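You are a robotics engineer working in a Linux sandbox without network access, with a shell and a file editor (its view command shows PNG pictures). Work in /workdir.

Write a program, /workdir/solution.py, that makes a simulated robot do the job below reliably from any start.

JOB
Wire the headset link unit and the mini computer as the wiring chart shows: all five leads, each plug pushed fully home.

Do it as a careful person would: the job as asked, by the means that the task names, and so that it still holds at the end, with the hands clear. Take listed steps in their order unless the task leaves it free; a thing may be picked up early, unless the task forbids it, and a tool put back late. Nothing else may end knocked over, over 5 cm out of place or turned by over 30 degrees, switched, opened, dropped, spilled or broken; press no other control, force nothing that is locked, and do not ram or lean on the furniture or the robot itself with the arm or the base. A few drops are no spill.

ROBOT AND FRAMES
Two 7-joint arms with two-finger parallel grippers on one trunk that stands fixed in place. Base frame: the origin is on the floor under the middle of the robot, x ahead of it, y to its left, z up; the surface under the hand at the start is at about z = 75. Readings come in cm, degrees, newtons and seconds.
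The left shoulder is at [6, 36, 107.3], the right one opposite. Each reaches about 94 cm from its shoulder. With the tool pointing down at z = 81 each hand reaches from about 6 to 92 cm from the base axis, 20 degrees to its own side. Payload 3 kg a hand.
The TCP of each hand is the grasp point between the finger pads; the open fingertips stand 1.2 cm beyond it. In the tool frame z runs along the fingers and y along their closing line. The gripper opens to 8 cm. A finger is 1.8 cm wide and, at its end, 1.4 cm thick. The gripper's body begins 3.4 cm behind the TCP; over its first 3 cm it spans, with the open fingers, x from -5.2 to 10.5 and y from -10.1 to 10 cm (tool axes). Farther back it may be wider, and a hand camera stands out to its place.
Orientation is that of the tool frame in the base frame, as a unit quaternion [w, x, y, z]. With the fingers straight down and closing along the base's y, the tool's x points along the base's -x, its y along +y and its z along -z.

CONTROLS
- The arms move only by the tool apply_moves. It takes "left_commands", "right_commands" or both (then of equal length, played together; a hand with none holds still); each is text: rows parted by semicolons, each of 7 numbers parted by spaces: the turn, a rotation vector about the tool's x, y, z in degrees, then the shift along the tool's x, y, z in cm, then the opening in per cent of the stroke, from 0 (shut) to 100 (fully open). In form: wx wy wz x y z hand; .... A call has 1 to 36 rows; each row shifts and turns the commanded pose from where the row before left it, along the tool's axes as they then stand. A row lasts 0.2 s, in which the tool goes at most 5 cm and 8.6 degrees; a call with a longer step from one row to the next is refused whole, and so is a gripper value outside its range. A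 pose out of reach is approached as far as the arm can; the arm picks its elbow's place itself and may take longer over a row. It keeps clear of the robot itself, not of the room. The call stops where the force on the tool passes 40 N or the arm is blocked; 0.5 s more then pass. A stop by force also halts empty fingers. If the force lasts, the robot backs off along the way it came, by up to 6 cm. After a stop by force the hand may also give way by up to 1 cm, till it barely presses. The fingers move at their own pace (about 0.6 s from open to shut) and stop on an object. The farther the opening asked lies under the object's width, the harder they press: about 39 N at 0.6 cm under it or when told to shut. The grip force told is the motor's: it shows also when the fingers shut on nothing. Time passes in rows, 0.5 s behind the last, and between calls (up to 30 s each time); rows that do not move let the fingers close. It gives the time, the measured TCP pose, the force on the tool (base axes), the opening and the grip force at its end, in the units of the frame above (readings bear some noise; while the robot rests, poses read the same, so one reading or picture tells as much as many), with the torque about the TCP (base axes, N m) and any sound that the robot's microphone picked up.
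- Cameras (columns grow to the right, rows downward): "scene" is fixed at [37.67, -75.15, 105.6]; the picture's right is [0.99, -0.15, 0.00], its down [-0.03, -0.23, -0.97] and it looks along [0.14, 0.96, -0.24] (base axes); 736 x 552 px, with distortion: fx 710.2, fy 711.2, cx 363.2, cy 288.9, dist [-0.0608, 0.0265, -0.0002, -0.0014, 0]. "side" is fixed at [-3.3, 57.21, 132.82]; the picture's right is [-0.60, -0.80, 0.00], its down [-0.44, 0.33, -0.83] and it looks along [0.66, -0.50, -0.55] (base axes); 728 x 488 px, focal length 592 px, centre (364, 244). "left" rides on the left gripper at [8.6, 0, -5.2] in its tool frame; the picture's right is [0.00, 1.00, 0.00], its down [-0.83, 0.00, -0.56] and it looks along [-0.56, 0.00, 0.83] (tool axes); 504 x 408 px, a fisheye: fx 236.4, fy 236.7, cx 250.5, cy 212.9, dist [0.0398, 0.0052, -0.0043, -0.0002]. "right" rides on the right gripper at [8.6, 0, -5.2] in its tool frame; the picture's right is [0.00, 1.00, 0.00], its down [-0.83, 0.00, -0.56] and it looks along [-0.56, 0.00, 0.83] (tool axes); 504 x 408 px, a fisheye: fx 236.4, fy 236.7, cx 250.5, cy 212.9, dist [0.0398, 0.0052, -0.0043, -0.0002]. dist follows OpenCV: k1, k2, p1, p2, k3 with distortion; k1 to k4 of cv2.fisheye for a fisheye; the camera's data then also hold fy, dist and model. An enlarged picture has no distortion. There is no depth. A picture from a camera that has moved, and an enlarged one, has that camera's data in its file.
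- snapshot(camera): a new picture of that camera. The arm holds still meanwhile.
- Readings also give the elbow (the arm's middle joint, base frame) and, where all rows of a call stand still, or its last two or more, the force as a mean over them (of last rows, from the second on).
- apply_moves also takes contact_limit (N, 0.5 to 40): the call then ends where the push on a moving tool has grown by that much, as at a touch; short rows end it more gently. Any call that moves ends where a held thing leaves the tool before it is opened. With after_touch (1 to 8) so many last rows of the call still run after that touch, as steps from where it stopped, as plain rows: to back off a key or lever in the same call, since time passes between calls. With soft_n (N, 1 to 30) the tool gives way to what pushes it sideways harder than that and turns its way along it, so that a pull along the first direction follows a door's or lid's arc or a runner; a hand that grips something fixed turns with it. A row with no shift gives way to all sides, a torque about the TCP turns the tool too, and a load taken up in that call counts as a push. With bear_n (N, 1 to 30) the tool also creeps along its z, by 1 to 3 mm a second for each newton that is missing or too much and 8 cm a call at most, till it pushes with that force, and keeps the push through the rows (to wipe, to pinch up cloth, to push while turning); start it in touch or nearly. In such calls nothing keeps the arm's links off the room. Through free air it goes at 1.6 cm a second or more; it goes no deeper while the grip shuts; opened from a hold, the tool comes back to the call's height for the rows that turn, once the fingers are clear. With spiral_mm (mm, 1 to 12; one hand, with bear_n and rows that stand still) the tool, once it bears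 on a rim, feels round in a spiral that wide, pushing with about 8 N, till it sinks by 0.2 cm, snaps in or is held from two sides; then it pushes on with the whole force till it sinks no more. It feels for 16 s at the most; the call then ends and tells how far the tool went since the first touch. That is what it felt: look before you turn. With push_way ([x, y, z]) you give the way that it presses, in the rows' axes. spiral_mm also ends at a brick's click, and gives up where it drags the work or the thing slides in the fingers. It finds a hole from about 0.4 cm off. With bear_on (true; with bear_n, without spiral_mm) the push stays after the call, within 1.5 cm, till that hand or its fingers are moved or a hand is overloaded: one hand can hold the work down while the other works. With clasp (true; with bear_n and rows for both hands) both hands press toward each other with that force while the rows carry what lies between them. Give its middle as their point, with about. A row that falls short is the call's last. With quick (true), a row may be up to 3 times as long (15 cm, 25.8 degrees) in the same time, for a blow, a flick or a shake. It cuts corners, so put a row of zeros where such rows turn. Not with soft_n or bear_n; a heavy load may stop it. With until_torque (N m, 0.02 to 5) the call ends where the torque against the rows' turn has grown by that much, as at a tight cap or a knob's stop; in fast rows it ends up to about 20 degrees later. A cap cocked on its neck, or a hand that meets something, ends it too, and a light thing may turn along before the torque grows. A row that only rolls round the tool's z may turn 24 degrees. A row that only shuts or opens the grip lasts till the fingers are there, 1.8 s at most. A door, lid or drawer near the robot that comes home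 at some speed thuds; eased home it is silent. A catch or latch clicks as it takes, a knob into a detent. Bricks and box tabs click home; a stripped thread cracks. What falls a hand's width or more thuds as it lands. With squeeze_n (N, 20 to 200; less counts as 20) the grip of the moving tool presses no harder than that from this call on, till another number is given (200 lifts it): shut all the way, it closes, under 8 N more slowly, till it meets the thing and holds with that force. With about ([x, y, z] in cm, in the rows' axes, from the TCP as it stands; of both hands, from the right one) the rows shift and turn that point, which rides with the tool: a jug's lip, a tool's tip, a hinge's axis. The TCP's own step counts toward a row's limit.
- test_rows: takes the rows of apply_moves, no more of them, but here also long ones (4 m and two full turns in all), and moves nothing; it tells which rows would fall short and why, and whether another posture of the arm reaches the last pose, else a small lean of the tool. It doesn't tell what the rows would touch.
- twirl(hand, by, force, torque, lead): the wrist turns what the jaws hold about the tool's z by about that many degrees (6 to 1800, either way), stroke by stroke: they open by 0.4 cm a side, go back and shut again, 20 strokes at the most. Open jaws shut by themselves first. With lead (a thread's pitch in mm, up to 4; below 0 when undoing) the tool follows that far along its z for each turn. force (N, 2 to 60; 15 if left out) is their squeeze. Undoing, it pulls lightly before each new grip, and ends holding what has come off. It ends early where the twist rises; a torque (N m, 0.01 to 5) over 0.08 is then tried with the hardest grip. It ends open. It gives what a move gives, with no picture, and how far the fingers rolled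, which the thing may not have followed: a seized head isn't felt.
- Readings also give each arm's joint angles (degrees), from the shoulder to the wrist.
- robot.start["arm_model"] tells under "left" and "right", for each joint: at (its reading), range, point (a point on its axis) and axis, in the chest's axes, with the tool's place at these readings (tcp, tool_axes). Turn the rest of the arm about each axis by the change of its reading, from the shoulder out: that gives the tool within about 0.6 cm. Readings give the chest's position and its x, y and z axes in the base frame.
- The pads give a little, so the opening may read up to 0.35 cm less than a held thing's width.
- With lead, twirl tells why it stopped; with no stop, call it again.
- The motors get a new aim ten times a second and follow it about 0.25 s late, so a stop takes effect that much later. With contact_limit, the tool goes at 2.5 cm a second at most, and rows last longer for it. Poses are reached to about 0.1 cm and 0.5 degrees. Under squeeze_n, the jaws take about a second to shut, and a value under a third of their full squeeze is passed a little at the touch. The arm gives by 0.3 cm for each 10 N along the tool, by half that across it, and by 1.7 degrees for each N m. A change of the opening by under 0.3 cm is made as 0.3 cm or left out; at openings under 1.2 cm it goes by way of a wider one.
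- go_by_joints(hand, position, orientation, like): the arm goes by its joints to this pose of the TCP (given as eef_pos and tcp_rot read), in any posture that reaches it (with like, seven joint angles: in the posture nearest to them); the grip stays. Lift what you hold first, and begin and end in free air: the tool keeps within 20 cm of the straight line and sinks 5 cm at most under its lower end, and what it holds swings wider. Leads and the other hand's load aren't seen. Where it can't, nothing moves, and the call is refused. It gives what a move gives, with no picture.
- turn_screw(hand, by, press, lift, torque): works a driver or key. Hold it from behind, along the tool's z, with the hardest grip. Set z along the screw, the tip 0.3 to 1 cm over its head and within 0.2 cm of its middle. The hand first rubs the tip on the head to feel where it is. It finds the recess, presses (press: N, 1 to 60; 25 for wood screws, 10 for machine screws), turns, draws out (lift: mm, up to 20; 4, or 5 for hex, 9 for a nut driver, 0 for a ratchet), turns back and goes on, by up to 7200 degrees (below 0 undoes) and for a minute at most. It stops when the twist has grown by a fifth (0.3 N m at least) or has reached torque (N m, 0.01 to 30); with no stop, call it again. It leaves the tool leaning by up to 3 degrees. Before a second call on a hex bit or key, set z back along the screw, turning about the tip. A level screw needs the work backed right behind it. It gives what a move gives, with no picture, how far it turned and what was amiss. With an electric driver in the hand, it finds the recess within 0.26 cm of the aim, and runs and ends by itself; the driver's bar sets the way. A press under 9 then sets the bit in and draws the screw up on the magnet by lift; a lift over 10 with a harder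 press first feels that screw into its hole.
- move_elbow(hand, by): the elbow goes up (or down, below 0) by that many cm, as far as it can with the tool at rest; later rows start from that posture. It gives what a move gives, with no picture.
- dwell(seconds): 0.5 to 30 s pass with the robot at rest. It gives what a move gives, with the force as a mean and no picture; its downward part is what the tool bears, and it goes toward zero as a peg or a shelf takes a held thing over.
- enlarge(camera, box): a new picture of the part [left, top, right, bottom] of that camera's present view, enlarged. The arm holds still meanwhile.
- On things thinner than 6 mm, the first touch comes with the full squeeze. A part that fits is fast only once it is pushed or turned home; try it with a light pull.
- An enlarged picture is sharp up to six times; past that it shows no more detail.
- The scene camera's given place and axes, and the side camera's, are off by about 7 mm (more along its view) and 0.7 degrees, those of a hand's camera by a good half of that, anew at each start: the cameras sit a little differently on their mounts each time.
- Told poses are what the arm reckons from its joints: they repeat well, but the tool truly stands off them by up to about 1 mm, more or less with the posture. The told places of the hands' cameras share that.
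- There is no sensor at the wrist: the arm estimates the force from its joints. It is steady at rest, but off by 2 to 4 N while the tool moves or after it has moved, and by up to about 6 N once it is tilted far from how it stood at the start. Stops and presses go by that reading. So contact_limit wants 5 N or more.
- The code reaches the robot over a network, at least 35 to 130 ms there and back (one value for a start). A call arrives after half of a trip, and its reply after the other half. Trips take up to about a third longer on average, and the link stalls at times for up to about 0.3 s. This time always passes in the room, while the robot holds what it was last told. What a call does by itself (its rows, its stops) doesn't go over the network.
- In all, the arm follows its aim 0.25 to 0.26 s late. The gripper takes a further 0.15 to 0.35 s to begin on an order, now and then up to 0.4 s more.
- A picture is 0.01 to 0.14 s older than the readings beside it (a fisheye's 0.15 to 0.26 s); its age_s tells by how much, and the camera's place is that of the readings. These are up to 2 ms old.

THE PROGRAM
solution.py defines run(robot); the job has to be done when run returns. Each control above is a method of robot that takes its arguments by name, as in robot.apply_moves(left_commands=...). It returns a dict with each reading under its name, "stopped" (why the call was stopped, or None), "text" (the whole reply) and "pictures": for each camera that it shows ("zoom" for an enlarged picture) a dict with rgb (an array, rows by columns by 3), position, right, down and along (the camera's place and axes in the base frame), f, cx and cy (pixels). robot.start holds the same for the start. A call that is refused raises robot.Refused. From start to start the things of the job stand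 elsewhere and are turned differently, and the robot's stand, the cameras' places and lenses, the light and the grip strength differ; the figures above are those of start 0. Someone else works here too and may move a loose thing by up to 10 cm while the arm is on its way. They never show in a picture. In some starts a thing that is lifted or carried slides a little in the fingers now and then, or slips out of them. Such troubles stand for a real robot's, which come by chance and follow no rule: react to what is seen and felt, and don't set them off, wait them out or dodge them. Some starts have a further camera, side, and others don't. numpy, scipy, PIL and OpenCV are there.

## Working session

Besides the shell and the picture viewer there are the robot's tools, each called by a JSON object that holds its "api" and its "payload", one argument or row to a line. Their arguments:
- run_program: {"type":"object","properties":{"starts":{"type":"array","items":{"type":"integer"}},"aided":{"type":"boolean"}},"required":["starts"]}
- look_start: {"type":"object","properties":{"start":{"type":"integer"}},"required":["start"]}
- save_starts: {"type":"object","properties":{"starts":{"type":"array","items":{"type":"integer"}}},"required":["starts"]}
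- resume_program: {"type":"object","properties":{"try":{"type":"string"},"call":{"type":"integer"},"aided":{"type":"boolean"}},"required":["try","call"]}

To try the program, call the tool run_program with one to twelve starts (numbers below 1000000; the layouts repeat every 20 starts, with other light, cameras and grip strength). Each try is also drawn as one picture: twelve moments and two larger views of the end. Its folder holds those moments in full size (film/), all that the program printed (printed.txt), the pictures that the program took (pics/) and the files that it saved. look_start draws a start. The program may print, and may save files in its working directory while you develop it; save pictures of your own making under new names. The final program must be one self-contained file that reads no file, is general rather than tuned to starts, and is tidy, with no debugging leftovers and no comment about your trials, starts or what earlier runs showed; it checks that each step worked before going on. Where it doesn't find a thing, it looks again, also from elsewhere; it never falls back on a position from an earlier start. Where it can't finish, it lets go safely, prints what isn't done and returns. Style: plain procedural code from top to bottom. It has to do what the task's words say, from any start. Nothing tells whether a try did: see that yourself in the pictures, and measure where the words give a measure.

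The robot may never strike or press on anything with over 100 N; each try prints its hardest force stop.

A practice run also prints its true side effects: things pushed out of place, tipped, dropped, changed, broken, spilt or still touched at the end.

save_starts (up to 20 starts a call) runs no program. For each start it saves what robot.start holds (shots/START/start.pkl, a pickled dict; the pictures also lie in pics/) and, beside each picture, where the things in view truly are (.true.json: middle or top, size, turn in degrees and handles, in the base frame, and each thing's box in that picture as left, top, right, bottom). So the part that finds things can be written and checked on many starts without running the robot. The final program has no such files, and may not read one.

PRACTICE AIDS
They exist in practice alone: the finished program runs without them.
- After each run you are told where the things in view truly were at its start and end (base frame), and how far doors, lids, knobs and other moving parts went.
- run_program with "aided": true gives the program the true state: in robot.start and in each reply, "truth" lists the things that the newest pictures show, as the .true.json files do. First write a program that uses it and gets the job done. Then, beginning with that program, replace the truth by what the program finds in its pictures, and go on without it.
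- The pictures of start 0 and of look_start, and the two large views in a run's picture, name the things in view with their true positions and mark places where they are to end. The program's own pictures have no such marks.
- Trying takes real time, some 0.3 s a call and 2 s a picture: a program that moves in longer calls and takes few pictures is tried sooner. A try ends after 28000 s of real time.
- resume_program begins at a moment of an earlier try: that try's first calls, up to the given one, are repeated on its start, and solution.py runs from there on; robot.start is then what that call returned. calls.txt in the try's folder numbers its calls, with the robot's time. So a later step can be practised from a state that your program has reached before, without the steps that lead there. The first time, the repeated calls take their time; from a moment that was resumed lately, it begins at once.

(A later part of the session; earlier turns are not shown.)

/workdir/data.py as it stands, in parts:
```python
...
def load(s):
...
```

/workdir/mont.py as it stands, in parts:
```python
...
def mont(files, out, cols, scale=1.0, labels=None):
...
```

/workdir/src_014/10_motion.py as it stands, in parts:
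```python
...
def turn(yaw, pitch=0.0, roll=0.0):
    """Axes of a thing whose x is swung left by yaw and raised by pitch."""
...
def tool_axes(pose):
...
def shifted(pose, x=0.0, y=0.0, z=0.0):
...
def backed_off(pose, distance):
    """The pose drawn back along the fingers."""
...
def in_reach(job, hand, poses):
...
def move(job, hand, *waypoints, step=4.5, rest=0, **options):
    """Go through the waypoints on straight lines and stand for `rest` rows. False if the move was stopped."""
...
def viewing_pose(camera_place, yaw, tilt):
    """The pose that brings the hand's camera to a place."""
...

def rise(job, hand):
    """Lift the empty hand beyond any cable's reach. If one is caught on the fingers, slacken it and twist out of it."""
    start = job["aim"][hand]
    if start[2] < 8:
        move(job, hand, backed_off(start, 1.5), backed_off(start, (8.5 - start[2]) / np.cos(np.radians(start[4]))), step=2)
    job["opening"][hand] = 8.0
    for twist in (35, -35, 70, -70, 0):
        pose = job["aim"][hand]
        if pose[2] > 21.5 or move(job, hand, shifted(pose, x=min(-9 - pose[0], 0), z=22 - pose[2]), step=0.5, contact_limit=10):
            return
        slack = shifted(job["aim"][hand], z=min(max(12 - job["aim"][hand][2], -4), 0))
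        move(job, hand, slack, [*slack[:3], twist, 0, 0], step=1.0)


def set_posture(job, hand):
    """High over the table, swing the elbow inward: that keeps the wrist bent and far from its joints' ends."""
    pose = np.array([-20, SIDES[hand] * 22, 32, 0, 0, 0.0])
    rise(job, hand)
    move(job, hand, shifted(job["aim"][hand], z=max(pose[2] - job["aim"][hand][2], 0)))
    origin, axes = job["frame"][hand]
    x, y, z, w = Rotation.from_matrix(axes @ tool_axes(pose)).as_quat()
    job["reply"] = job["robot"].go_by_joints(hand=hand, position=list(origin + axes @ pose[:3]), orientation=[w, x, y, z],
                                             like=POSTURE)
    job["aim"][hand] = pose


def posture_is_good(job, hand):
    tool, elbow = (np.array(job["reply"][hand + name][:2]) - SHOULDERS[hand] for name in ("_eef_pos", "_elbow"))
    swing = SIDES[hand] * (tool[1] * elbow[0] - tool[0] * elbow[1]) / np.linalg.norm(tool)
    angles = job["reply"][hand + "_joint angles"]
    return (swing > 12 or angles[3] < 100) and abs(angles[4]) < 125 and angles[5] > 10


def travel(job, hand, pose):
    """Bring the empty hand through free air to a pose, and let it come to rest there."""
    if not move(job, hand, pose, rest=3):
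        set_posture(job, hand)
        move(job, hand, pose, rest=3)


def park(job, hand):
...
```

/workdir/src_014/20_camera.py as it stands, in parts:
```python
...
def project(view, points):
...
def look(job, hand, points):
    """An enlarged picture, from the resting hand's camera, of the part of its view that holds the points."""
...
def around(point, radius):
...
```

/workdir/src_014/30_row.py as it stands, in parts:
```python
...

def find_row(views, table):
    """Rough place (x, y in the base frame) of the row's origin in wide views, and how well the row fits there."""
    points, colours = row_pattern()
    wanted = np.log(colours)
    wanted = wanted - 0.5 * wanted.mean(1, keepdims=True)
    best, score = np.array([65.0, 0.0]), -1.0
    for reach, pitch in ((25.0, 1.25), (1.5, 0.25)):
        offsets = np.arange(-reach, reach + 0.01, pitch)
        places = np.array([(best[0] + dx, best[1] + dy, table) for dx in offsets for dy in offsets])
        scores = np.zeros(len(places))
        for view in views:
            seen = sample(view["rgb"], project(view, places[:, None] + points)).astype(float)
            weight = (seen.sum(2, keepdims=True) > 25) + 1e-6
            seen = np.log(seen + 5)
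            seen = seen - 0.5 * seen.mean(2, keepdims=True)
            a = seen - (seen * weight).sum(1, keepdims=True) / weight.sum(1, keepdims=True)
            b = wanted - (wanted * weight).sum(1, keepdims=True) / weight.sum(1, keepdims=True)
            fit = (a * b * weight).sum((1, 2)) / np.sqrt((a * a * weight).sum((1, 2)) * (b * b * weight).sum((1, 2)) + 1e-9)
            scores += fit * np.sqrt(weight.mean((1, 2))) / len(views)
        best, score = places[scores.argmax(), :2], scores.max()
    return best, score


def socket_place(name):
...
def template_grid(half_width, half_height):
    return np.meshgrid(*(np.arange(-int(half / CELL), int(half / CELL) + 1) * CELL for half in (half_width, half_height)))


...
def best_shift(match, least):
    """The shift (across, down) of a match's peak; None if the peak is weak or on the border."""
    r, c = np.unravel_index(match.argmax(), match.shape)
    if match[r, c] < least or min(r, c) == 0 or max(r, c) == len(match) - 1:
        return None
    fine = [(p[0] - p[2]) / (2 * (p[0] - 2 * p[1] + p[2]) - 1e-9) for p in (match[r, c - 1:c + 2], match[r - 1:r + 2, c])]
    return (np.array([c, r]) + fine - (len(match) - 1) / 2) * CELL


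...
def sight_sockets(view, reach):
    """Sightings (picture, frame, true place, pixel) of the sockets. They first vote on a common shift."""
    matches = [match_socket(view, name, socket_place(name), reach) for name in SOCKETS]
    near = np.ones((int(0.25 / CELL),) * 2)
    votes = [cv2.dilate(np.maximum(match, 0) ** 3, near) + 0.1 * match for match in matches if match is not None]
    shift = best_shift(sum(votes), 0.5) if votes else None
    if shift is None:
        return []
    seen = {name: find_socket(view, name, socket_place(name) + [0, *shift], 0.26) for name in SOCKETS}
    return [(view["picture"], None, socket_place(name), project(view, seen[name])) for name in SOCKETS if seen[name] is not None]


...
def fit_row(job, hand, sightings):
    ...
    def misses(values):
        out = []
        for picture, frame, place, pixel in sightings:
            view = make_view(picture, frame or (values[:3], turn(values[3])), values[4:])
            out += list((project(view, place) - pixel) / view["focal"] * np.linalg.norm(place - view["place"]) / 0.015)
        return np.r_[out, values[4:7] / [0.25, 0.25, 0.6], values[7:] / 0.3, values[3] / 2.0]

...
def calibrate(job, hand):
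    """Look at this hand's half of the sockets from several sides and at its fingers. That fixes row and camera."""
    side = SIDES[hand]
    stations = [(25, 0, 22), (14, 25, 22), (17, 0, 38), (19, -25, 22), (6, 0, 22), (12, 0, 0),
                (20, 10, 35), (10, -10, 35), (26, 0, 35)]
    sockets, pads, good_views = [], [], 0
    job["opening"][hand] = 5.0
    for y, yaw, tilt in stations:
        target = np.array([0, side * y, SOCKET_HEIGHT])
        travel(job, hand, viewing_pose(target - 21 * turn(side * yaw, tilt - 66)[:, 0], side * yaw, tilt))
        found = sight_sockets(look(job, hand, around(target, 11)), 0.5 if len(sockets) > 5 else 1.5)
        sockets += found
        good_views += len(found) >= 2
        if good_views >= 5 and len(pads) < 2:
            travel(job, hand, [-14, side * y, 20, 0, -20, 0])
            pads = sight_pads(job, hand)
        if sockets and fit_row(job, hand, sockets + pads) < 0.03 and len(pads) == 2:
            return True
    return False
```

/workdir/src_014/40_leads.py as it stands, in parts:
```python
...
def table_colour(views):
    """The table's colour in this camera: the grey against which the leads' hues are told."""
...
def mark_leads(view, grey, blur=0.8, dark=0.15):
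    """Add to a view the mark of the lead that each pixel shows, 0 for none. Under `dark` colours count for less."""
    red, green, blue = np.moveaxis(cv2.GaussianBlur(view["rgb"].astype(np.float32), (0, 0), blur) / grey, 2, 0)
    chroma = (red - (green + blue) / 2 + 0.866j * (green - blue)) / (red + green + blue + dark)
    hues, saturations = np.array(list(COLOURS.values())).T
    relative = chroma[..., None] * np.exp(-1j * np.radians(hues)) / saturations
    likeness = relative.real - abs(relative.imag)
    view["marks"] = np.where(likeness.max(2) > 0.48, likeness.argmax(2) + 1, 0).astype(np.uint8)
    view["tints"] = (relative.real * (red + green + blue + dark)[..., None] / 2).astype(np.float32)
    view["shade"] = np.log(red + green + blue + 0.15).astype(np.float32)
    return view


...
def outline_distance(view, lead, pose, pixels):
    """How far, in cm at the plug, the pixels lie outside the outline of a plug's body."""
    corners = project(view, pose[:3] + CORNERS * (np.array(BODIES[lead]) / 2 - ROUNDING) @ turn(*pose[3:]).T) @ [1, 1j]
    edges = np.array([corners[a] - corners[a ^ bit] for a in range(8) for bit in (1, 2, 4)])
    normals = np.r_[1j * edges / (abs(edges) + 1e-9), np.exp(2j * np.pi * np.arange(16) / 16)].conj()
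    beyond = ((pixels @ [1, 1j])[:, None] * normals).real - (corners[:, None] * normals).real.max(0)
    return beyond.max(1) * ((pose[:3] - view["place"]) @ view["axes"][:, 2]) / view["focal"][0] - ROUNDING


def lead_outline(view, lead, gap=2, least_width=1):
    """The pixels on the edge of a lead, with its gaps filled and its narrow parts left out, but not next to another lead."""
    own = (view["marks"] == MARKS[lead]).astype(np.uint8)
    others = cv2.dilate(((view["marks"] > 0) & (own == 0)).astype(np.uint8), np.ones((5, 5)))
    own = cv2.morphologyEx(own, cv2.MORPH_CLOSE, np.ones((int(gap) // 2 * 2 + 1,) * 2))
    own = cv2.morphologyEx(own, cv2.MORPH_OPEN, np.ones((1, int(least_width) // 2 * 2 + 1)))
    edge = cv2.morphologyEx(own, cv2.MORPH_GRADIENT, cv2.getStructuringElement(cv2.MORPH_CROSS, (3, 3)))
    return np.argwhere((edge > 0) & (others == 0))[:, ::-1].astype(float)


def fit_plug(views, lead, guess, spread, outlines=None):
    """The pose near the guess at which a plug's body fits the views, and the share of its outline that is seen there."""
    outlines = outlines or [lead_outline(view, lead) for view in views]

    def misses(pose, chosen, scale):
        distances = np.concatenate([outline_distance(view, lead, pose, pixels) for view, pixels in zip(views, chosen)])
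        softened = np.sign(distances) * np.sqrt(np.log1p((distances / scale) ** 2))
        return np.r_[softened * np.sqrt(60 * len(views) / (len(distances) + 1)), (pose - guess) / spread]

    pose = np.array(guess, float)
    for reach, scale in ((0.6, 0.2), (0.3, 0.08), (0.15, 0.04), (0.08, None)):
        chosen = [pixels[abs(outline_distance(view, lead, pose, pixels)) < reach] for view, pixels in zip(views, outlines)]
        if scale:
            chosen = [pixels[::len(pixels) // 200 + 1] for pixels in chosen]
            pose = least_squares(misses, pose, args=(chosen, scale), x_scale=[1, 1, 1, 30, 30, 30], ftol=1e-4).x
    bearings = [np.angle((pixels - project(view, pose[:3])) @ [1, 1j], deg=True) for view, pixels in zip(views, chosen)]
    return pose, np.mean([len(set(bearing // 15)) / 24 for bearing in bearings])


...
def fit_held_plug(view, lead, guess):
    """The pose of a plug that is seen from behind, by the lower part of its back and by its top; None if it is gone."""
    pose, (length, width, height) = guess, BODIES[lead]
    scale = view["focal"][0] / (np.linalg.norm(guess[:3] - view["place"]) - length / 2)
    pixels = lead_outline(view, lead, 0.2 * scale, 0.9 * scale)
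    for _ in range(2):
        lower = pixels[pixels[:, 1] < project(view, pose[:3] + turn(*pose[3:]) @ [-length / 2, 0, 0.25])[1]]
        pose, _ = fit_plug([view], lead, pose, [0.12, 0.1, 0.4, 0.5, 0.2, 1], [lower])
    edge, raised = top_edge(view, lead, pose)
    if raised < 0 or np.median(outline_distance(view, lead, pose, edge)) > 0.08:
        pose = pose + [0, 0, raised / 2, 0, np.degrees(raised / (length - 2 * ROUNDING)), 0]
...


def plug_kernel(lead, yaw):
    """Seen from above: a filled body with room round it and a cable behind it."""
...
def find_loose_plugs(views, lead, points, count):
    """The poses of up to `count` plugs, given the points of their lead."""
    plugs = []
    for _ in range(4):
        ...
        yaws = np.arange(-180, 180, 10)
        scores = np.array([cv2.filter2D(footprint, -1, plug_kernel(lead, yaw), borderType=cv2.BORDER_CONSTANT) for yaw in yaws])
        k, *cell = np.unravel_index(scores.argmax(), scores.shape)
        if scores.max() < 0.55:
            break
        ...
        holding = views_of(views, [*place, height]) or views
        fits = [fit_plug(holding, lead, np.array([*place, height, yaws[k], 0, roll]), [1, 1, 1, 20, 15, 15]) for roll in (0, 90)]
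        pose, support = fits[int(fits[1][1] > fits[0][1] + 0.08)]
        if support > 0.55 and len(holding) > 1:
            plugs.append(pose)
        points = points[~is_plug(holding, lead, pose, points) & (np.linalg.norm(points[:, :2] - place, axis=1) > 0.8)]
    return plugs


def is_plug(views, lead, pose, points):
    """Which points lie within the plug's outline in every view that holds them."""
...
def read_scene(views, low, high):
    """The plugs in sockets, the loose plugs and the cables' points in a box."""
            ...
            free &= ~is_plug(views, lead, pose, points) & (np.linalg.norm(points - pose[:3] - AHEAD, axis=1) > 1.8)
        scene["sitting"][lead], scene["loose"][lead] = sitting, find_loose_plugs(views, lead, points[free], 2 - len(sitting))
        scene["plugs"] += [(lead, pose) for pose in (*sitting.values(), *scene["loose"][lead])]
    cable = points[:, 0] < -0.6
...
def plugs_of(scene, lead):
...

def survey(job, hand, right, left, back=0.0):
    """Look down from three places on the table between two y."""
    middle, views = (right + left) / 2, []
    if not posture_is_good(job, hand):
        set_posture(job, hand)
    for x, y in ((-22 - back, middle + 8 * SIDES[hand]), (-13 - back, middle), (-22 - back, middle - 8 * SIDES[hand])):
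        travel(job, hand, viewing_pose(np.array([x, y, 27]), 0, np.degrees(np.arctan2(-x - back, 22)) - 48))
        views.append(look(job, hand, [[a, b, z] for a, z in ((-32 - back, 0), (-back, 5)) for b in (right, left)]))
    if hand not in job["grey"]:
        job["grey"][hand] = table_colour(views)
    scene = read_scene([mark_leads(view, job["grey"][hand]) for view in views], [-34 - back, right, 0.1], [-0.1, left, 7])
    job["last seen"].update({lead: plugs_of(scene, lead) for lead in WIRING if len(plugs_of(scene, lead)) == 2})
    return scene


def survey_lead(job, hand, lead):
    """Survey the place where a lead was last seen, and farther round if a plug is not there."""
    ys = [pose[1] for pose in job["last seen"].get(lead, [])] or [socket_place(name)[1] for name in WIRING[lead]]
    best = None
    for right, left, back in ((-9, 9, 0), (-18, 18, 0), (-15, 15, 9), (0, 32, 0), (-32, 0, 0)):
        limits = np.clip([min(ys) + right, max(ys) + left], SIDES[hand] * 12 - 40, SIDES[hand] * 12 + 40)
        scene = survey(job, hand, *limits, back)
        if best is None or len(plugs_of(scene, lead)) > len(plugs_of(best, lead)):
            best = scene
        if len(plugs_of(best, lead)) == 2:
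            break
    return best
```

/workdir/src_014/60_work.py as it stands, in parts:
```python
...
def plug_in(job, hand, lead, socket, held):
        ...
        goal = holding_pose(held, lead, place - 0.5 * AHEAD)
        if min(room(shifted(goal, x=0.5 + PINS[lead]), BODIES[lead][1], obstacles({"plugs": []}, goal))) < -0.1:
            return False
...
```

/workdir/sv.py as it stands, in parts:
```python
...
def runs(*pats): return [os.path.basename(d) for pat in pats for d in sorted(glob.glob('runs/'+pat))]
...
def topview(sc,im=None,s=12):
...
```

```bash
cd /workdir && cat > src/00_head.py <<'E'
"""Wire the headset link unit and the mini computer as the wiring chart shows.

Lengths are in cm, angles in degrees, forces in newtons. Once the row of devices is found, all work is done in the
row's frame: x = 0 on the device fronts (the leads lie at x < 0), y along the row to the left, z = 0 on the table.
A pose is [x, y, z, yaw, tilt, roll]; with a positive tilt the fingers point forward and down.
"""
import itertools

import cv2
import numpy as np
from scipy.ndimage import gaussian_filter1d
from scipy.optimize import least_squares
from scipy.spatial.transform import Rotation

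# The devices from left to right: right edge, left edge, height, colour.
DEVICES = {
    "supply": (26.8, 35.2, 7.5, (45, 48, 55)),
    "link": (10.3, 24.7, 7.5, (150, 165, 175)),
    "computer": (-13.9, 8.3, 8.0, (62, 72, 86)),
    "switch": (-25.8, -15.8, 7.5, (35, 58, 100)),
    "speaker": (-34.9, -27.7, 13.0, (38, 40, 44)),
}
DEVICE_DEPTH = 8.0
TABLE_COLOUR = (105, 112, 114)
TABLE_HEIGHT = 75.0

# The sockets from left to right: place along the row, width and height of the opening (no height: round).
SOCKETS = {
    "supply OUT": (31.0, 0.65, None),
    "link POWER": (22.1, 0.65, None),
    "link VIDEO": (17.5, 1.52, 0.56),
    "link DATA": (12.9, 1.32, 0.56),
    "computer VIDEO": (6.0, 1.52, 0.56),
    "computer HEADSET": (1.6, 1.32, 0.56),
    "computer PRINTER": (-2.8, 1.32, 0.56),
    "computer NETWORK": (-7.2, 1.29, 0.89),
    "computer SOUND": (-11.6, 0.44, None),
    "switch DESK": (-18.5, 1.29, 0.89),
    "switch UPLINK": (-23.1, 1.29, 0.89),
    "speaker IN": (-31.3, 0.44, None),
}
SOCKET_HEIGHT = 4.2

# The wiring chart: each lead's left and right socket.
WIRING = {
    "red": ("supply OUT", "link POWER"),
    "purple": ("link VIDEO", "computer VIDEO"),
    "blue": ("link DATA", "computer HEADSET"),
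    "yellow": ("computer NETWORK", "switch DESK"),
    "green": ("computer SOUND", "speaker IN"),
}

# The leads: hue and saturation, the plugs' length, width and height, and the length of their pins.
COLOURS = {"red": (-2, 0.31), "purple": (-101, 0.2), "blue": (-138, 0.34), "yellow": (51, 0.25), "green": (143, 0.2)}
BODIES = {"red": (3.0, 1.3, 1.3), "purple": (3.0, 2.1, 1.2), "blue": (3.0, 1.8, 1.1), "yellow": (3.0, 1.6, 1.4),
          "green": (3.0, 1.2, 1.2)}
PINS = {"red": 1.0, "purple": 0.9, "blue": 0.9, "yellow": 1.3, "green": 1.4}
MARKS = {lead: number + 1 for number, lead in enumerate(COLOURS)}
CABLE_LENGTH, CABLE_WIDTH = 36.0, 0.37
ROUNDING = 0.22
CORNERS = np.array([[x, y, z] for x in (-1, 1) for y in (-1, 1) for z in (-1, 1)])

# The robot. POSTURE holds the joint angles of an arm whose elbow is swung inward.
FINGERS_DOWN = np.diag([-1.0, 1.0, -1.0])
CAMERA_PLACE = np.array([8.6, 0.0, -5.2])
SIDES = {"left": 1.0, "right": -1.0}
SHOULDERS = {"left": np.array([6.0, 36.0]), "right": np.array([6.0, -36.0])}
POSTURE = [-60, -42, 72, 136, 40, 68, -12]

AHEAD, LEFT, UP = np.eye(3)
CELL = 0.02
VOXEL = 0.2
E
python3 - <<'E'
s=open('/workdir/src/10_motion.py').read()
a=s.index('def rise(')
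s=s[:a]+'''def rise(job, hand):
    """Lift the empty hand beyond any cable's reach, close to the devices, where a loop that it has caught is slack.

    If a cable holds the fingers all the same, sink again and twist out of it.
    """
    start = job["aim"][hand]
    if start[2] < 7.5:
        clear = backed_off(start, (8 - start[2]) / np.cos(np.radians(start[4])))
        move(job, hand, backed_off(start, 0.5), clear, step=2)
    job["opening"][hand] = max(job["opening"][hand], 4.5)
    for twist in (35, -35, 70, -70, 0):
        pose = job["aim"][hand]
        if pose[2] > 19:
            return
        slack = np.r_[-9, pose[1], max(pose[2], 12), pose[3:]]
        move(job, hand, slack, shifted(slack, z=22 - slack[2]), step=0.5, contact_limit=10)
        if not job["reply"]["stopped"]:
            return
        job["opening"][hand] = 8.0
        slack = shifted(job["aim"][hand], z=np.clip(12 - job["aim"][hand][2], -5, 0))
        move(job, hand, slack, [*slack[:3], twist, 0, 0], step=1.0)


def set_posture(job, hand):
    """High over the table, swing the elbow inward: that keeps the wrist bent and far from its joints' ends."""
    pose = np.array([-20, SIDES[hand] * 22, 32, 0, 0, 0.0])
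    rise(job, hand)
    move(job, hand, shifted(job["aim"][hand], z=max(pose[2] - job["aim"][hand][2], 0)))
    origin, axes = job["frame"][hand]
    x, y, z, w = Rotation.from_matrix(axes @ tool_axes(pose)).as_quat()
    try:
        job["reply"] = job["robot"].go_by_joints(hand=hand, position=list(origin + axes @ pose[:3]),
                                                 orientation=[w, x, y, z], like=POSTURE)
        job["aim"][hand] = pose
    except job["robot"].Refused:
        move(job, hand, pose)


def posture_is_good(job, hand):
    tool, elbow = (np.array(job["reply"][hand + name][:2]) - SHOULDERS[hand] for name in ("_eef_pos", "_elbow"))
    swing = SIDES[hand] * (tool[1] * elbow[0] - tool[0] * elbow[1]) / np.linalg.norm(tool)
    angles = job["reply"][hand + "_joint angles"]
    return (swing > 12 or angles[3] < 100) and abs(angles[4]) < 125 and angles[5] > 10


def travel(job, hand, pose):
    """Bring the empty hand through free air to a pose, and let it come to rest there."""
    if not move(job, hand, pose, rest=3):
        set_posture(job, hand)
        move(job, hand, pose, rest=3)


def park(job, hand):
    aside = np.array([-18, SIDES[hand] * 42, 30, 0, 0, 0.0])
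    if np.abs(job["aim"][hand] - aside).max() > 1:
        rise(job, hand)
        travel(job, hand, aside)
'''
open('/workdir/src/10_motion.py','w').write(s)

s=open('/workdir/src/30_row.py').read()
def rep(a,b):
    global s
    assert s.count(a)==1,a
    s=s.replace(a,b)
rep('def find_row(views, table):','def find_row(views):')
rep('best[1] + dy, table)','best[1] + dy, TABLE_HEIGHT)')
rep('''            a = seen - (seen * weight).sum(1, keepdims=True) / weight.sum(1, keepdims=True)
            b = wanted - (wanted * weight).sum(1, keepdims=True) / weight.sum(1, keepdims=True)
            fit = (a * b * weight).sum((1, 2)) / np.sqrt((a * a * weight).sum((1, 2)) * (b * b * weight).sum((1, 2)) + 1e-9)
            scores += fit * np.sqrt(weight.mean((1, 2))) / len(views)
''','''            a, b = (c - (c * weight).sum(1, keepdims=True) / weight.sum(1, keepdims=True) for c in (seen, wanted))
            ab, aa, bb = ((product * weight).sum((1, 2)) for product in (a * b, a * a, b * b))
            scores += ab / np.sqrt(aa * bb + 1e-9) * np.sqrt(weight.mean((1, 2))) / len(views)
''')
rep('''    return np.meshgrid(*(np.arange(-int(half / CELL), int(half / CELL) + 1) * CELL for half in (half_width, half_height)))
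''','''    counts = int(half_width / CELL), int(half_height / CELL)
    return np.meshgrid(*(np.arange(-count, count + 1) * CELL for count in counts))
''')
rep('''    fine = [(p[0] - p[2]) / (2 * (p[0] - 2 * p[1] + p[2]) - 1e-9) for p in (match[r, c - 1:c + 2], match[r - 1:r + 2, c])]
''','''    cuts = match[r, c - 1:c + 2], match[r - 1:r + 2, c]
    fine = [(before - after) / (2 * (before - 2 * peak + after) - 1e-9) for before, peak, after in cuts]
''')
rep('''    return [(view["picture"], None, socket_place(name), project(view, seen[name])) for name in SOCKETS if seen[name] is not None]
''','''    return [(view["picture"], None, socket_place(name), project(view, place))
            for name, place in seen.items() if place is not None]
''')
rep('''            out += list((project(view, place) - pixel) / view["focal"] * np.linalg.norm(place - view["place"]) / 0.015)
''','''            out += list((project(view, place) - pixel) / view["focal"] * np.linalg.norm(place - view["place"]) / 0.015)
''')
rep('''                (20, 10, 35), (10, -10, 35), (26, 0, 35)]''','''                (20, 10, 35), (10, -10, 35), (26, 0, 35), (18, 15, 8), (22, -15, 8), (8, 15, 12)]''')
rep('''        travel(job, hand, viewing_pose(target - 21 * turn(side * yaw, tilt - 66)[:, 0], side * yaw, tilt))
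''','''        station = viewing_pose(target - 21 * turn(side * yaw, tilt - 66)[:, 0], side * yaw, tilt)
        if not in_reach(job, hand, [station]):
            continue
        travel(job, hand, station)
''')
open('/workdir/src/30_row.py','w').write(s)

s=open('/workdir/src/40_leads.py').read()
rep('''    """Add to a view the mark of the lead that each pixel shows, 0 for none. Under `dark` colours count for less."""
''','''    """Add to a view the mark of the lead that each pixel shows (0 for none) and its tint in each lead's colour.

    Where a pixel is darker than `dark`, its colour counts for less.
    """
''')
rep('''    corners = project(view, pose[:3] + CORNERS * (np.array(BODIES[lead]) / 2 - ROUNDING) @ turn(*pose[3:]).T) @ [1, 1j]
''','''    core = CORNERS * (np.array(BODIES[lead]) / 2 - ROUNDING)
    corners = project(view, pose[:3] + core @ turn(*pose[3:]).T) @ [1, 1j]
''')
rep('''    """The pixels on the edge of a lead, with its gaps filled and its narrow parts left out, but not next to another lead."""''',
    '''    """The pixels on a lead's edge, with its gaps filled and narrow parts left out, unless another lead is there."""''')
rep('''    """The pose near the guess at which a plug's body fits the views, and the share of its outline that is seen there."""''',
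    '''    """The pose near the guess at which a plug's body fits the views, and the share of its outline that is seen."""''')
rep('''        distances = np.concatenate([outline_distance(view, lead, pose, pixels) for view, pixels in zip(views, chosen)])
''','''        distances = np.concatenate([outline_distance(view, lead, pose, edge) for view, edge in zip(views, chosen)])
''')
rep('''        chosen = [pixels[abs(outline_distance(view, lead, pose, pixels)) < reach] for view, pixels in zip(views, outlines)]
        if scale:
            chosen = [pixels[::len(pixels) // 200 + 1] for pixels in chosen]
''','''        chosen = [edge[abs(outline_distance(view, lead, pose, edge)) < reach] for view, edge in zip(views, outlines)]
        if scale:
            chosen = [edge[::len(edge) // 200 + 1] for edge in chosen]
''')
rep('''    bearings = [np.angle((pixels - project(view, pose[:3])) @ [1, 1j], deg=True) for view, pixels in zip(views, chosen)]
''','''    bearings = [np.angle((edge - project(view, pose[:3])) @ [1, 1j], deg=True) for view, edge in zip(views, chosen)]
''')
rep('''    """The pose of a plug that is seen from behind, by the lower part of its back and by its top; None if it is gone."""''',
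    '''    """The pose of a plug seen from behind, by the lower part of its back and by its top; None if it is gone."""''')
rep('''        scores = np.array([cv2.filter2D(footprint, -1, plug_kernel(lead, yaw), borderType=cv2.BORDER_CONSTANT) for yaw in yaws])
''','''        scores = np.array([cv2.filter2D(footprint, -1, plug_kernel(lead, yaw), borderType=cv2.BORDER_CONSTANT)
                           for yaw in yaws])
''')
rep('''        fits = [fit_plug(holding, lead, np.array([*place, height, yaws[k], 0, roll]), [1, 1, 1, 20, 15, 15]) for roll in (0, 90)]
        pose, support = fits[int(fits[1][1] > fits[0][1] + 0.08)]
''','''        flat, on_edge = (fit_plug(holding, lead, np.array([*place, height, yaws[k], 0, roll]), [1, 1, 1, 20, 15, 15])
                         for roll in (0, 90))
        pose, support = on_edge if on_edge[1] > flat[1] + 0.08 else flat
''')
rep('''        points = points[~is_plug(holding, lead, pose, points) & (np.linalg.norm(points[:, :2] - place, axis=1) > 0.8)]
''','''        points = points[~is_plug(holding, lead, pose, points) & (np.linalg.norm(points[:, :2] - place, axis=1) > 0.8)]
''')
rep('''        scene["sitting"][lead], scene["loose"][lead] = sitting, find_loose_plugs(views, lead, points[free], 2 - len(sitting))
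''','''        scene["sitting"][lead] = sitting
        scene["loose"][lead] = find_loose_plugs(views, lead, points[free], 2 - len(sitting))
''')
a=s.index('def survey(job')
s=s[:a]+'''def survey(job, hand, right, left, back=0.0):
    """Look down from three places on the table between two y."""
    middle, views = (right + left) / 2, []
    if not posture_is_good(job, hand):
        set_posture(job, hand)
    for x, aside in ((-22, 8), (-13, 0), (-22, -8)):
        camera_place = np.array([x - back, middle + aside * SIDES[hand], 27])
        travel(job, hand, viewing_pose(camera_place, 0, np.degrees(np.arctan2(-x, 22)) - 48))
        views.append(look(job, hand, [[a - back, b, z] for a, z in ((-32, 0), (0, 5)) for b in (right, left)]))
    if hand not in job["grey"]:
        job["grey"][hand] = table_colour(views)
    views = [mark_leads(view, job["grey"][hand]) for view in views]
    scene = read_scene(views, [-34 - back, right, 0.1], [-0.1, left, 7])
    job["last seen"].update({lead: plugs_of(scene, lead) for lead in WIRING if len(plugs_of(scene, lead)) == 2})
    return scene


def survey_lead(job, hand, lead):
    """Survey the place where a lead was last seen, and farther round if a plug is not there."""
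    ys = [pose[1] for pose in job["last seen"].get(lead, [])] or [socket_place(name)[1] for name in WIRING[lead]]
    best = None
    for right, left, back in ((-9, 9, 0), (-18, 18, 0), (-15, 15, 9), (0, 32, 0), (-32, 0, 0)):
        limits = np.clip([min(ys) + right, max(ys) + left], SIDES[hand] * 12 - 40, SIDES[hand] * 12 + 40)
        scene = survey(job, hand, *limits, back)
        if best is None or len(plugs_of(scene, lead)) > len(plugs_of(best, lead)):
            best = scene
        if len(plugs_of(best, lead)) == 2:
            break
    return best


def inspect_plug(job, hand, lead, socket):
    """Look closely from above at a plug in its socket. Gives the gap before its body and its yaw, or None."""
    length = BODIES[lead][0]
    guess = np.r_[socket_place(socket) - AHEAD * (length / 2 + 0.1), 0, 0, 0]
    travel(job, hand, viewing_pose(np.array([-7, guess[1], 25]), 0, 0))
    view = mark_leads(look(job, hand, around(guess[:3], 3.0)), job["grey"][hand], blur=1.5, dark=0.08)
    scale = view["focal"][0] / np.linalg.norm(guess[:3] - view["place"])
    pixels = lead_outline(view, lead, 0.2 * scale, 0.9 * scale)
    pixels = pixels[pixels[:, 1] < project(view, guess[:3] + AHEAD * (length / 2 - 0.3))[1]]
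    pose, support = fit_plug([view], lead, guess, [1.0, 0.3, 0.01, 10, 0.2, 0.2], [pixels])
    return (-pose[0] - length / 2, pose[3]) if support > 0.35 else None
'''
open('/workdir/src/40_leads.py','w').write(s)
E
cat > src/50_grasp.py <<'E'


# ---------------------------------------------------------------- choosing a grasp

def box_points(low, high, spacing):
    """Points on the surface of a box."""
    lines = [np.linspace(a, b, int((b - a) / step) + 2) for a, b, step in zip(low, high, spacing)]
    grid = np.stack(np.meshgrid(*lines, indexing="ij"), -1)
    surface = np.ones(grid.shape[:3], bool)
    surface[1:-1, 1:-1, 1:-1] = False
    return grid[surface]


def fixture_points():
    """The devices, their brackets, and the right border of the work area, past which other things stand."""
    parts = [box_points([-26, -44.5, 0], [8, -43.5, 11.5], (1, 1, 0.5))]
    for right, left, height, _ in DEVICES.values():
        middle = (right + left) / 2
        parts += [box_points([0, right, 0], [DEVICE_DEPTH, left, height], (1.2, 0.7, 0.3)),
                  box_points([-2.1, middle - 1.1, 0], [0, middle + 1.1, 0.7], (0.5, 0.5, 1))]
    return np.vstack(parts)


def plug_points(lead, pose):
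    """A plug with its sleeve and its pin."""
    half = np.array(BODIES[lead]) / 2
    pin = [half[0] + PINS[lead], SOCKETS[WIRING[lead][0]][1] / 2, 0.3]
    parts = ((-half, half), ([-half[0] - 1, -0.35, -0.35], [0, 0.35, 0.35]), ([0, -pin[1], -pin[2]], pin))
    return pose[:3] + np.vstack([box_points(low, high, (0.4,) * 3) for low, high in parts]) @ turn(*pose[3:]).T


def within(points, place, radius):
    return points[np.linalg.norm(points[:, :2] - place[:2], axis=1) < radius]


def obstacles(plugs, place, radius=14, but=None):
    """The hard things round a place, except for one plug."""
    parts = [plug_points(lead, pose) for lead, pose in plugs if pose is not but]
    return within(np.vstack([fixture_points()] + parts), place, radius)


def room(pose, opening, points):
    """The distances from the points to the fingertips (with the gap between them) and to the rest of the hand.

    Each part counts with all that lies behind it along the fingers, so the way there is covered too.
    """
    if not len(points):
        return 9.0, 9.0
    x, y, z = ((points - pose[:3]) @ tool_axes(pose)).T
    side = opening / 2
    parts = ((-0.9, 0.9, side + 1.4, 1.2), (-1.05, 1.05, side + 1.95, -0.6), (-1.05, 1.05, side + 2.45, -1.5),
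             (-2.0, 2.0, 10.1, -3.3), (-5.2, 0.0, 1.7, -4.5), (0.0, 10.5, 1.5, -4.7))
    distances = [np.maximum.reduce([x0 - x, x - x1, abs(y) - half, z - end]).min() for x0, x1, half, end in parts]
    return distances[0], min(distances[1:])


def grip_pose(point, yaw, tilt):
    """The pose that takes a point between the pads, as deep as the table allows."""
    pose = np.array([*point, yaw, tilt, 0])
    lowest = 0.15 + 1.2 * np.cos(np.radians(tilt)) + 0.9 * abs(np.sin(np.radians(tilt)))
    return backed_off(pose, max((lowest - point[2]) / np.cos(np.radians(tilt)), 0.4))


def lying_pose(lead, pose):
    """A plug can slope no more than its height over the table allows; one that is not raised lies flat."""
    length, _, height = BODIES[lead]
    raised = max(pose[2] - height / 2 - 0.08, 0)
    if raised < 0.15:
        return np.array([*pose[:2], height / 2, pose[3], 0, 0])
    steepest = np.degrees(np.arctan2(raised, length / 2))
    return np.array([*pose[:4], np.clip(pose[4], -steepest, steepest), pose[5]])


def leads_on(scene, lead, plug, margin):
    """The other leads whose cables pass over a plug or within a margin of it."""
    along, across, above = ((scene["cables"] - plug[:3]) @ turn(*plug[3:])).T
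    over = (abs(along - 0.4) < 1.9 + margin) & (abs(across) < BODIES[lead][1] / 2 + margin) & (above > 0)
    return [other for other in WIRING if other != lead and (over & (scene["marks"] == MARKS[other])).sum() > 2]


def plan_grasps(scene, lead, seen, socket):
    """The ways to take a plug so that it can be pushed into the socket, the best first."""
    plug = lying_pose(lead, seen)
    axes, (length, width, _) = turn(*plug[3:]), BODIES[lead]
    hard, at_socket = obstacles(scene["plugs"], plug, but=seen), obstacles([], socket_place(socket))
    along, across, _ = ((scene["cables"] - plug[:3]) @ axes).T
    own = (along > -4.5) & (along < 2) & (abs(across) < np.where(along < -1.8, 0.8, width / 2 + 0.3))
    cables = within(scene["cables"][~own | (scene["marks"] != MARKS[lead])], plug, 12)
    covered, best = bool(leads_on(scene, lead, plug, 0.2)), {}
    for tilt, behind in itertools.product((18, 12, 6, 0, 24, 29), (2.0, 1.6, 2.4)):
        point = plug[:3] + axes[:, 0] * (length / 2 - behind)
        upright = grip_pose(point, plug[3], np.clip(tilt + plug[4], -15, 30))
        pushing = np.r_[socket_place(socket) + (upright[:3] - plug[:3]) @ axes, 0, upright[4] - plug[4], 0]
        pushing[0] -= length / 2
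        if min(room(pushing, width + 0.7, at_socket)) < 0.25 or not -10 < pushing[4] < 36:
            continue
        clearances = ((1.6, 0), (1.0, 0), (0.5, 0), (1.2, 0.35), (1.2, -0.35))
        for skew, (spare, aside) in itertools.product((0, 13, -13, 26, -26), clearances):
            pose = grip_pose(point + axes[:, 1] * aside, plug[3] + skew, upright[4])
            opening = width / np.cos(np.radians(skew)) + 2 * np.tan(np.radians(abs(skew))) + spare
            free, (tips, rest) = min(room(pose, opening, hard)), room(pose, opening, cables)
            cost = 0.012 * abs(tilt - 18) + 0.02 * abs(skew) + 0.3 * abs(behind - 2 + abs(skew) / 50)
            cost += 0.3 * (1.6 - spare + 2 * abs(aside))
            score = min(free, 0.6) + 2 * min(tips, 0.3) + 0.15 * np.clip(rest, -1.5, 0) - (tips <= 0) - cost
            if free > 0.15 and score > best.get((tilt, skew), {"score": -99})["score"]:
                best[tilt, skew] = {"pose": pose, "opening": opening, "score": score, "plug": plug, "point": point,
                                    "pushing": pushing, "clean": tips > 0 and not covered}
    return sorted(best.values(), key=lambda grasp: -grasp["score"])


def plan_pinches(scene, lead, plug, hard):
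    """Follow the cable from a plug on and give the best way to take it at each place that has room for the fingers."""
    own, way = scene["cables"][scene["marks"] == MARKS[lead]], -turn(*plug[3:])[:, 0]
    point, pinches = plug[:3] + 2.5 * way, []
    for behind in np.arange(3.5, 15):
        near = own[np.linalg.norm((own - point - way) * [1, 1, 0.5], axis=1) < 0.8]
        if len(near) < 4:
            point = point + way
            continue
        way = (near.mean(0) - point) / np.linalg.norm(near.mean(0) - point)
        point, heading = near.mean(0), np.degrees(np.arctan2(-way[1], -way[0]))
        across = (scene["cables"] - point) @ turn(heading)[:, 1]
        cables = within(scene["cables"][(scene["marks"] != MARKS[lead]) | (abs(across) > 0.7)], point, 12)
        here = []
        for skew, opening in itertools.product((0, 25, -25, 50, -50), (2.0, 1.3)):
            pose = np.array([*point[:2], max(point[2] + 0.3, 1.3), (heading + skew + 90) % 180 - 90, 0, 0])
            opening += 1.8 * np.tan(np.radians(abs(skew)))
            free, (tips, _) = min(room(pose, opening, hard)), room(pose, opening, cables)
            score = min(free, 0.6) + 2 * min(tips, 0.3) - 0.06 * behind - 0.015 * abs(skew) + 0.1 * opening
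            if free > 0.15 and tips > 0:
                here.append({"pose": pose, "opening": opening, "score": score, "behind": behind})
        pinches += sorted(here, key=lambda pinch: -pinch["score"])[:1]
    return pinches


def carried_along(plug, start, end):
    """Where a plug gets to on the table when the hand that holds its cable goes from one pose to another."""
    swing = end[3] - start[3]
    return np.r_[(end[:3] + turn(swing) @ (plug[:3] - start[:3]))[:2], plug[2], plug[3] + swing, 0, 0]


def clearance(lead, plug, points):
    """Seen from above, the distance from a plug and its pin to the nearest of the points."""
    along, across, _ = ((points - plug[:3]) @ turn(plug[3])).T
    return np.maximum(abs(along - 0.5) - 2.0, abs(across) - BODIES[lead][1] / 2).min(initial=9.0)


def plan_drags(scene, lead, plug):
    """The ways to shift a plug by its cable into free room and turn it toward the devices, the best first."""
    hard = obstacles(scene["plugs"], plug, radius=26, but=plug)
    foreign = within(scene["cables"][scene["marks"] != MARKS[lead]], plug, 22)
    all_round, low_cables, low_things = np.vstack([foreign, hard]), foreign[foreign[:, 2] < 1.6], hard[hard[:, 2] < 1.6]
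    anchors = [pose[:3] - AHEAD * BODIES[lead][0] / 2 for pose in scene["sitting"][lead].values()]
    drags = []
    for pinch in plan_pinches(scene, lead, plug, within(hard, plug, 26)):
        start, slack = shifted(pinch["pose"], z=0.3), CABLE_LENGTH - 0.5 - pinch["behind"]
        for bearing, distance, swing in itertools.product(range(0, 360, 30), (3, 5.5, 8), (0, 20, -20, 45, -45)):
            goal = start + np.r_[distance * turn(plug[3] + bearing)[:, 0], swing, 0, 0]
            moved = carried_along(plug, start, goal)
            if abs(goal[3]) > 90 or not -25 < moved[0] < -5 or goal[0] < -29 or abs(moved[1]) > 40:
                continue
            if any(np.linalg.norm(goal[:3] - anchor) > slack for anchor in anchors):
                continue
            forward, sideways, _ = (moved[:3] - plug[:3]) @ turn(plug[3] + swing / 2)
            bending = 0.03 * max(pinch["behind"] - 4.5, 0) * (abs(sideways) + 0.5 * max(forward, 0))
            askew = 0.02 * max(abs((moved[3] + 180) % 360 - 180) - 25, 0)
            score = pinch["score"] - bending - askew - 0.04 * distance - 0.004 * abs(swing)
            drags.append({**pinch, "start": start, "goal": goal,
                          "score": score + 1.2 * min(clearance(lead, moved, all_round), 2.6)})
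    checked = []
    for drag in sorted(drags, key=lambda drag: -drag["score"])[:400]:
        way = np.linspace(drag["start"], drag["goal"], 7)[1:]
        if min(min(*room(pose, 1.0, hard), room(pose, 1.0, foreign)[0]) for pose in way) > 0.1:
            passed = [carried_along(plug, drag["start"], pose) for pose in way]
            rubs = sum(weight * (clearance(lead, pose, points) < min(clearance(lead, plug, points) + 0.1, 0))
                       for pose in passed for weight, points in ((0.4, low_cables), (0.6, low_things)))
            checked.append({**drag, "score": drag["score"] - rubs})
    return sorted(checked, key=lambda drag: -drag["score"])
E
cat > t_d.py <<'E'
from sv import *
import time,re
# t_d.py run... : draw the drags planned at the surveys that led to a PINCH
ims=[];lab=[]
for run in runs(*sys.argv[1:]):
    L=open(f'runs/{run}/log.txt').read().split('\n'); n=None
    for l in L:
        if ' survey ' in l: n=int(re.search(r'#(\d+)',l).group(1))
        if ' state ' in l: lead=l.split('state')[1].split()[0]
        if 'PINCH' in l or 'DRAG' in l:
            S=pickle.load(open(f'runs/{run}/survey{n:03d}.pkl','rb')); sc=S['scene']
            job={'home':set(sc['sitting'][lead])}
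            if not sc['loose'][lead]: continue
            im=topview(sc,s=14); P=lambda p:(int((42-p[1])*14),int((2-p[0])*14))
            for plug in sc['loose'][lead]:
                g=plan_grasps(sc,lead,plug,WIRING[lead][0])
                if g and g[0]['clean']: continue
                t=time.time(); D=plan_drags(sc,lead,plug); t=time.time()-t
                if not D: print(run,n,lead,'none'); continue
                d=D[0]; m=carried_along(plug,d['start'],d['goal'])
                print(run,n,lead,'score %.2f behind %.1f'%(d['score'],d['behind']),d['start'][:4],(d['goal']-d['start'])[:4],'t %.1f'%t)
                cv2.arrowedLine(im,P(d['start']),P(d['goal']),(0,0,0),2)
                c=m[:3]+(np.array([[1,1,0],[1,-1,0],[-1,-1,0],[-1,1,0]])*BODIES[lead]/2)@turn(*m[3:]).T
                cv2.polylines(im,[np.array([P(q) for q in c])],True,(0,0,0),2)
            y=np.mean([p[1] for p in sc['loose'][lead]]); c=int(np.clip((42-y)*14,200,84*14-200))
            ims.append(im[:480,c-200:c+200]); lab.append(run[4:]+':%d %s'%(n,lead))
mont(ims,'v/a.png',5,1,lab)
E
sed -i 's/obstacles({"plugs": \[\]}, goal)/obstacles([], goal)/' src/60_work.py; ./mk.sh; python3 t_d.py '013*' '014*'
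```

```text
013_start19 205 purple score 2.42 behind 11.5 [-19.48  14.48   1.6  -57.54] [1.81 2.4  0.   0.  ] t 1.0
013_start8 214 purple score 2.31 behind 13.5 [-17.13  13.53   1.6  -13.54] [-7.17  3.56  0.    0.  ] t 1.0
014_start1 217 blue score 2.87 behind 8.5 [-14.22   4.95   1.6   15.02] [ -4.43  -3.27   0.   -20.  ] t 1.3
014_start1 232 blue score 3.68 behind 5.5 [-15.5    4.85   1.6   31.49] [ -0.15  -5.5    0.   -20.  ] t 1.4
014_start1 247 blue score 4.05 behind 4.5 [-18.88   3.1    1.6   46.55] [ -0.83  -2.88   0.   -20.  ] t 1.5
014_start13 211 blue score 1.96 behind 14.5 [-19.02   6.52   1.6   29.52] [-2.82  1.01  0.   20.  ] t 0.6
014_start15 262 yellow score 2.87 behind 4.5 [-18.47   2.62   1.6   44.  ] [ -2.59  -4.85   0.   -45.  ] t 1.4
014_start15 277 yellow score 2.95 behind 4.5 [-17.55  -0.51   1.6   59.66] [ -3.75  -7.07   0.   -45.  ] t 1.5
014_start15 292 yellow score 3.01 behind 3.5 [-18.24  -0.37   1.6   63.07] [ -6.79  -4.23   0.   -45.  ] t 1.5
014_start2 144 blue score 1.87 behind 12.5 [-19.84   0.71   1.6   70.26] [ -5.15   1.92   0.   -20.  ] t 0.6
014_start2 159 blue score 2.96 behind 4.5 [-19.02   0.32   1.6   74.43] [ -1.49  -5.29   0.   -45.  ] t 1.4
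014_start2 350 purple score 1.90 behind 14.5 [-20.45   9.79   1.6   40.25] [  0.17   5.5    0.   -20.  ] t 1.1
014_start2 350 purple score 3.64 behind 4.5 [-8.44  8.63  1.6   4.1 ] [ -1.5  -2.6   0.  -20. ] t 1.4
014_start2 435 purple score 0.75 behind 7.5 [-13.24  14.58   1.6    5.79] [-6.69  4.38  0.    0.  ] t 1.3
014_start2 501 blue score 0.30 behind 3.5 [-12.63  10.89   1.6  -31.17] [ 5.18  1.84  0.   20.  ] t 1.2
014_start2 501 blue score 3.06 behind 3.5 [-9.89  3.13  2.36 41.01] [-2.99 -0.2   0.   45.  ] t 0.8
014_start2 522 blue score 0.60 behind 3.5 [-12.55  10.89   1.6  -29.99] [ 5.41 -0.98  0.    0.  ] t 1.1
014_start2 522 blue score 3.08 behind 3.5 [-9.9   3.1   2.45 42.01] [-2.99 -0.2   0.   45.  ] t 0.8
014_start2 542 blue score 0.34 behind 3.5 [-12.56  10.85   1.6  -31.03] [ 5.19  1.81  0.   20.  ] t 1.1
014_start2 542 blue score 3.14 behind 3.5 [-9.89  2.98  2.37 43.92] [-2.99 -0.17  0.   45.  ] t 0.7
014_start4 405 green score 3.99 behind 3.5 [-19.88 -14.9    1.6   19.81] [-7.93 -1.03  0.    0.  ] t 1.3
014_start5 138 purple score 2.24 behind 14.5 [-18.77  11.68   1.6  -20.86] [ -2.94   0.57   0.   -20.  ] t 0.3
014_start7 156 purple score 2.36 behind 6.5 [-20.3    7.2    1.6  -60.07] [-5.24  6.04  0.   45.  ] t 1.3
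014_start7 171 purple score 2.46 behind 4.5 [-23.8    9.91   1.6  -76.12] [ 2.04  7.74  0.   45.  ] t 1.1
014_start7 186 purple score 2.64 behind 4.5 [-24.85  15.73   1.6  -71.6 ] [ 0.91  5.42  0.   45.  ] t 1.1
014_start7 391 blue score 2.48 behind 10.5 [ -8.54   1.47   5.78 -37.87] [ -4.99   2.31   0.   -45.  ] t 1.3
014_start7 391 blue none
014_start7 407 blue score -1.02 behind 3.5 [-14.31  11.55   1.6  -49.63] [ 4.99 -2.31  0.   20.  ] t 0.4
014_start7 407 blue none
014_start7 420 blue none
014_start7 420 blue none
014_start7 434 blue none
014_start7 434 blue none
014_start7 448 blue score -0.78 behind 3.5 [-10.62  12.18   1.6  -78.29] [ 0.68 -2.92  0.   20.  ] t 0.4
014_start7 448 blue score -1.62 behind 5.5 [-13.04  10.3    1.6  -59.76] [ -1.58   2.55   0.   -20.  ] t 0.4
014_start7 462 blue score -3.00 behind 3.5 [-10.62  12.22   1.6   79.51] [-0.63  2.93  0.    0.  ] t 0.3
014_start7 462 blue score -1.79 behind 5.5 [-12.94  10.4    1.6  -61.68] [ -1.61   2.53   0.   -20.  ] t 0.4
014_start7 527 green score 4.13 behind 4.5 [-14.21 -24.01   1.6    6.04] [-1.3  -2.71  0.    0.  ] t 1.8
014_start7 527 green score 3.93 behind 4.5 [-13.78 -20.85   1.6   -6.55] [-7.97  0.75  0.    0.  ] t 1.7
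```

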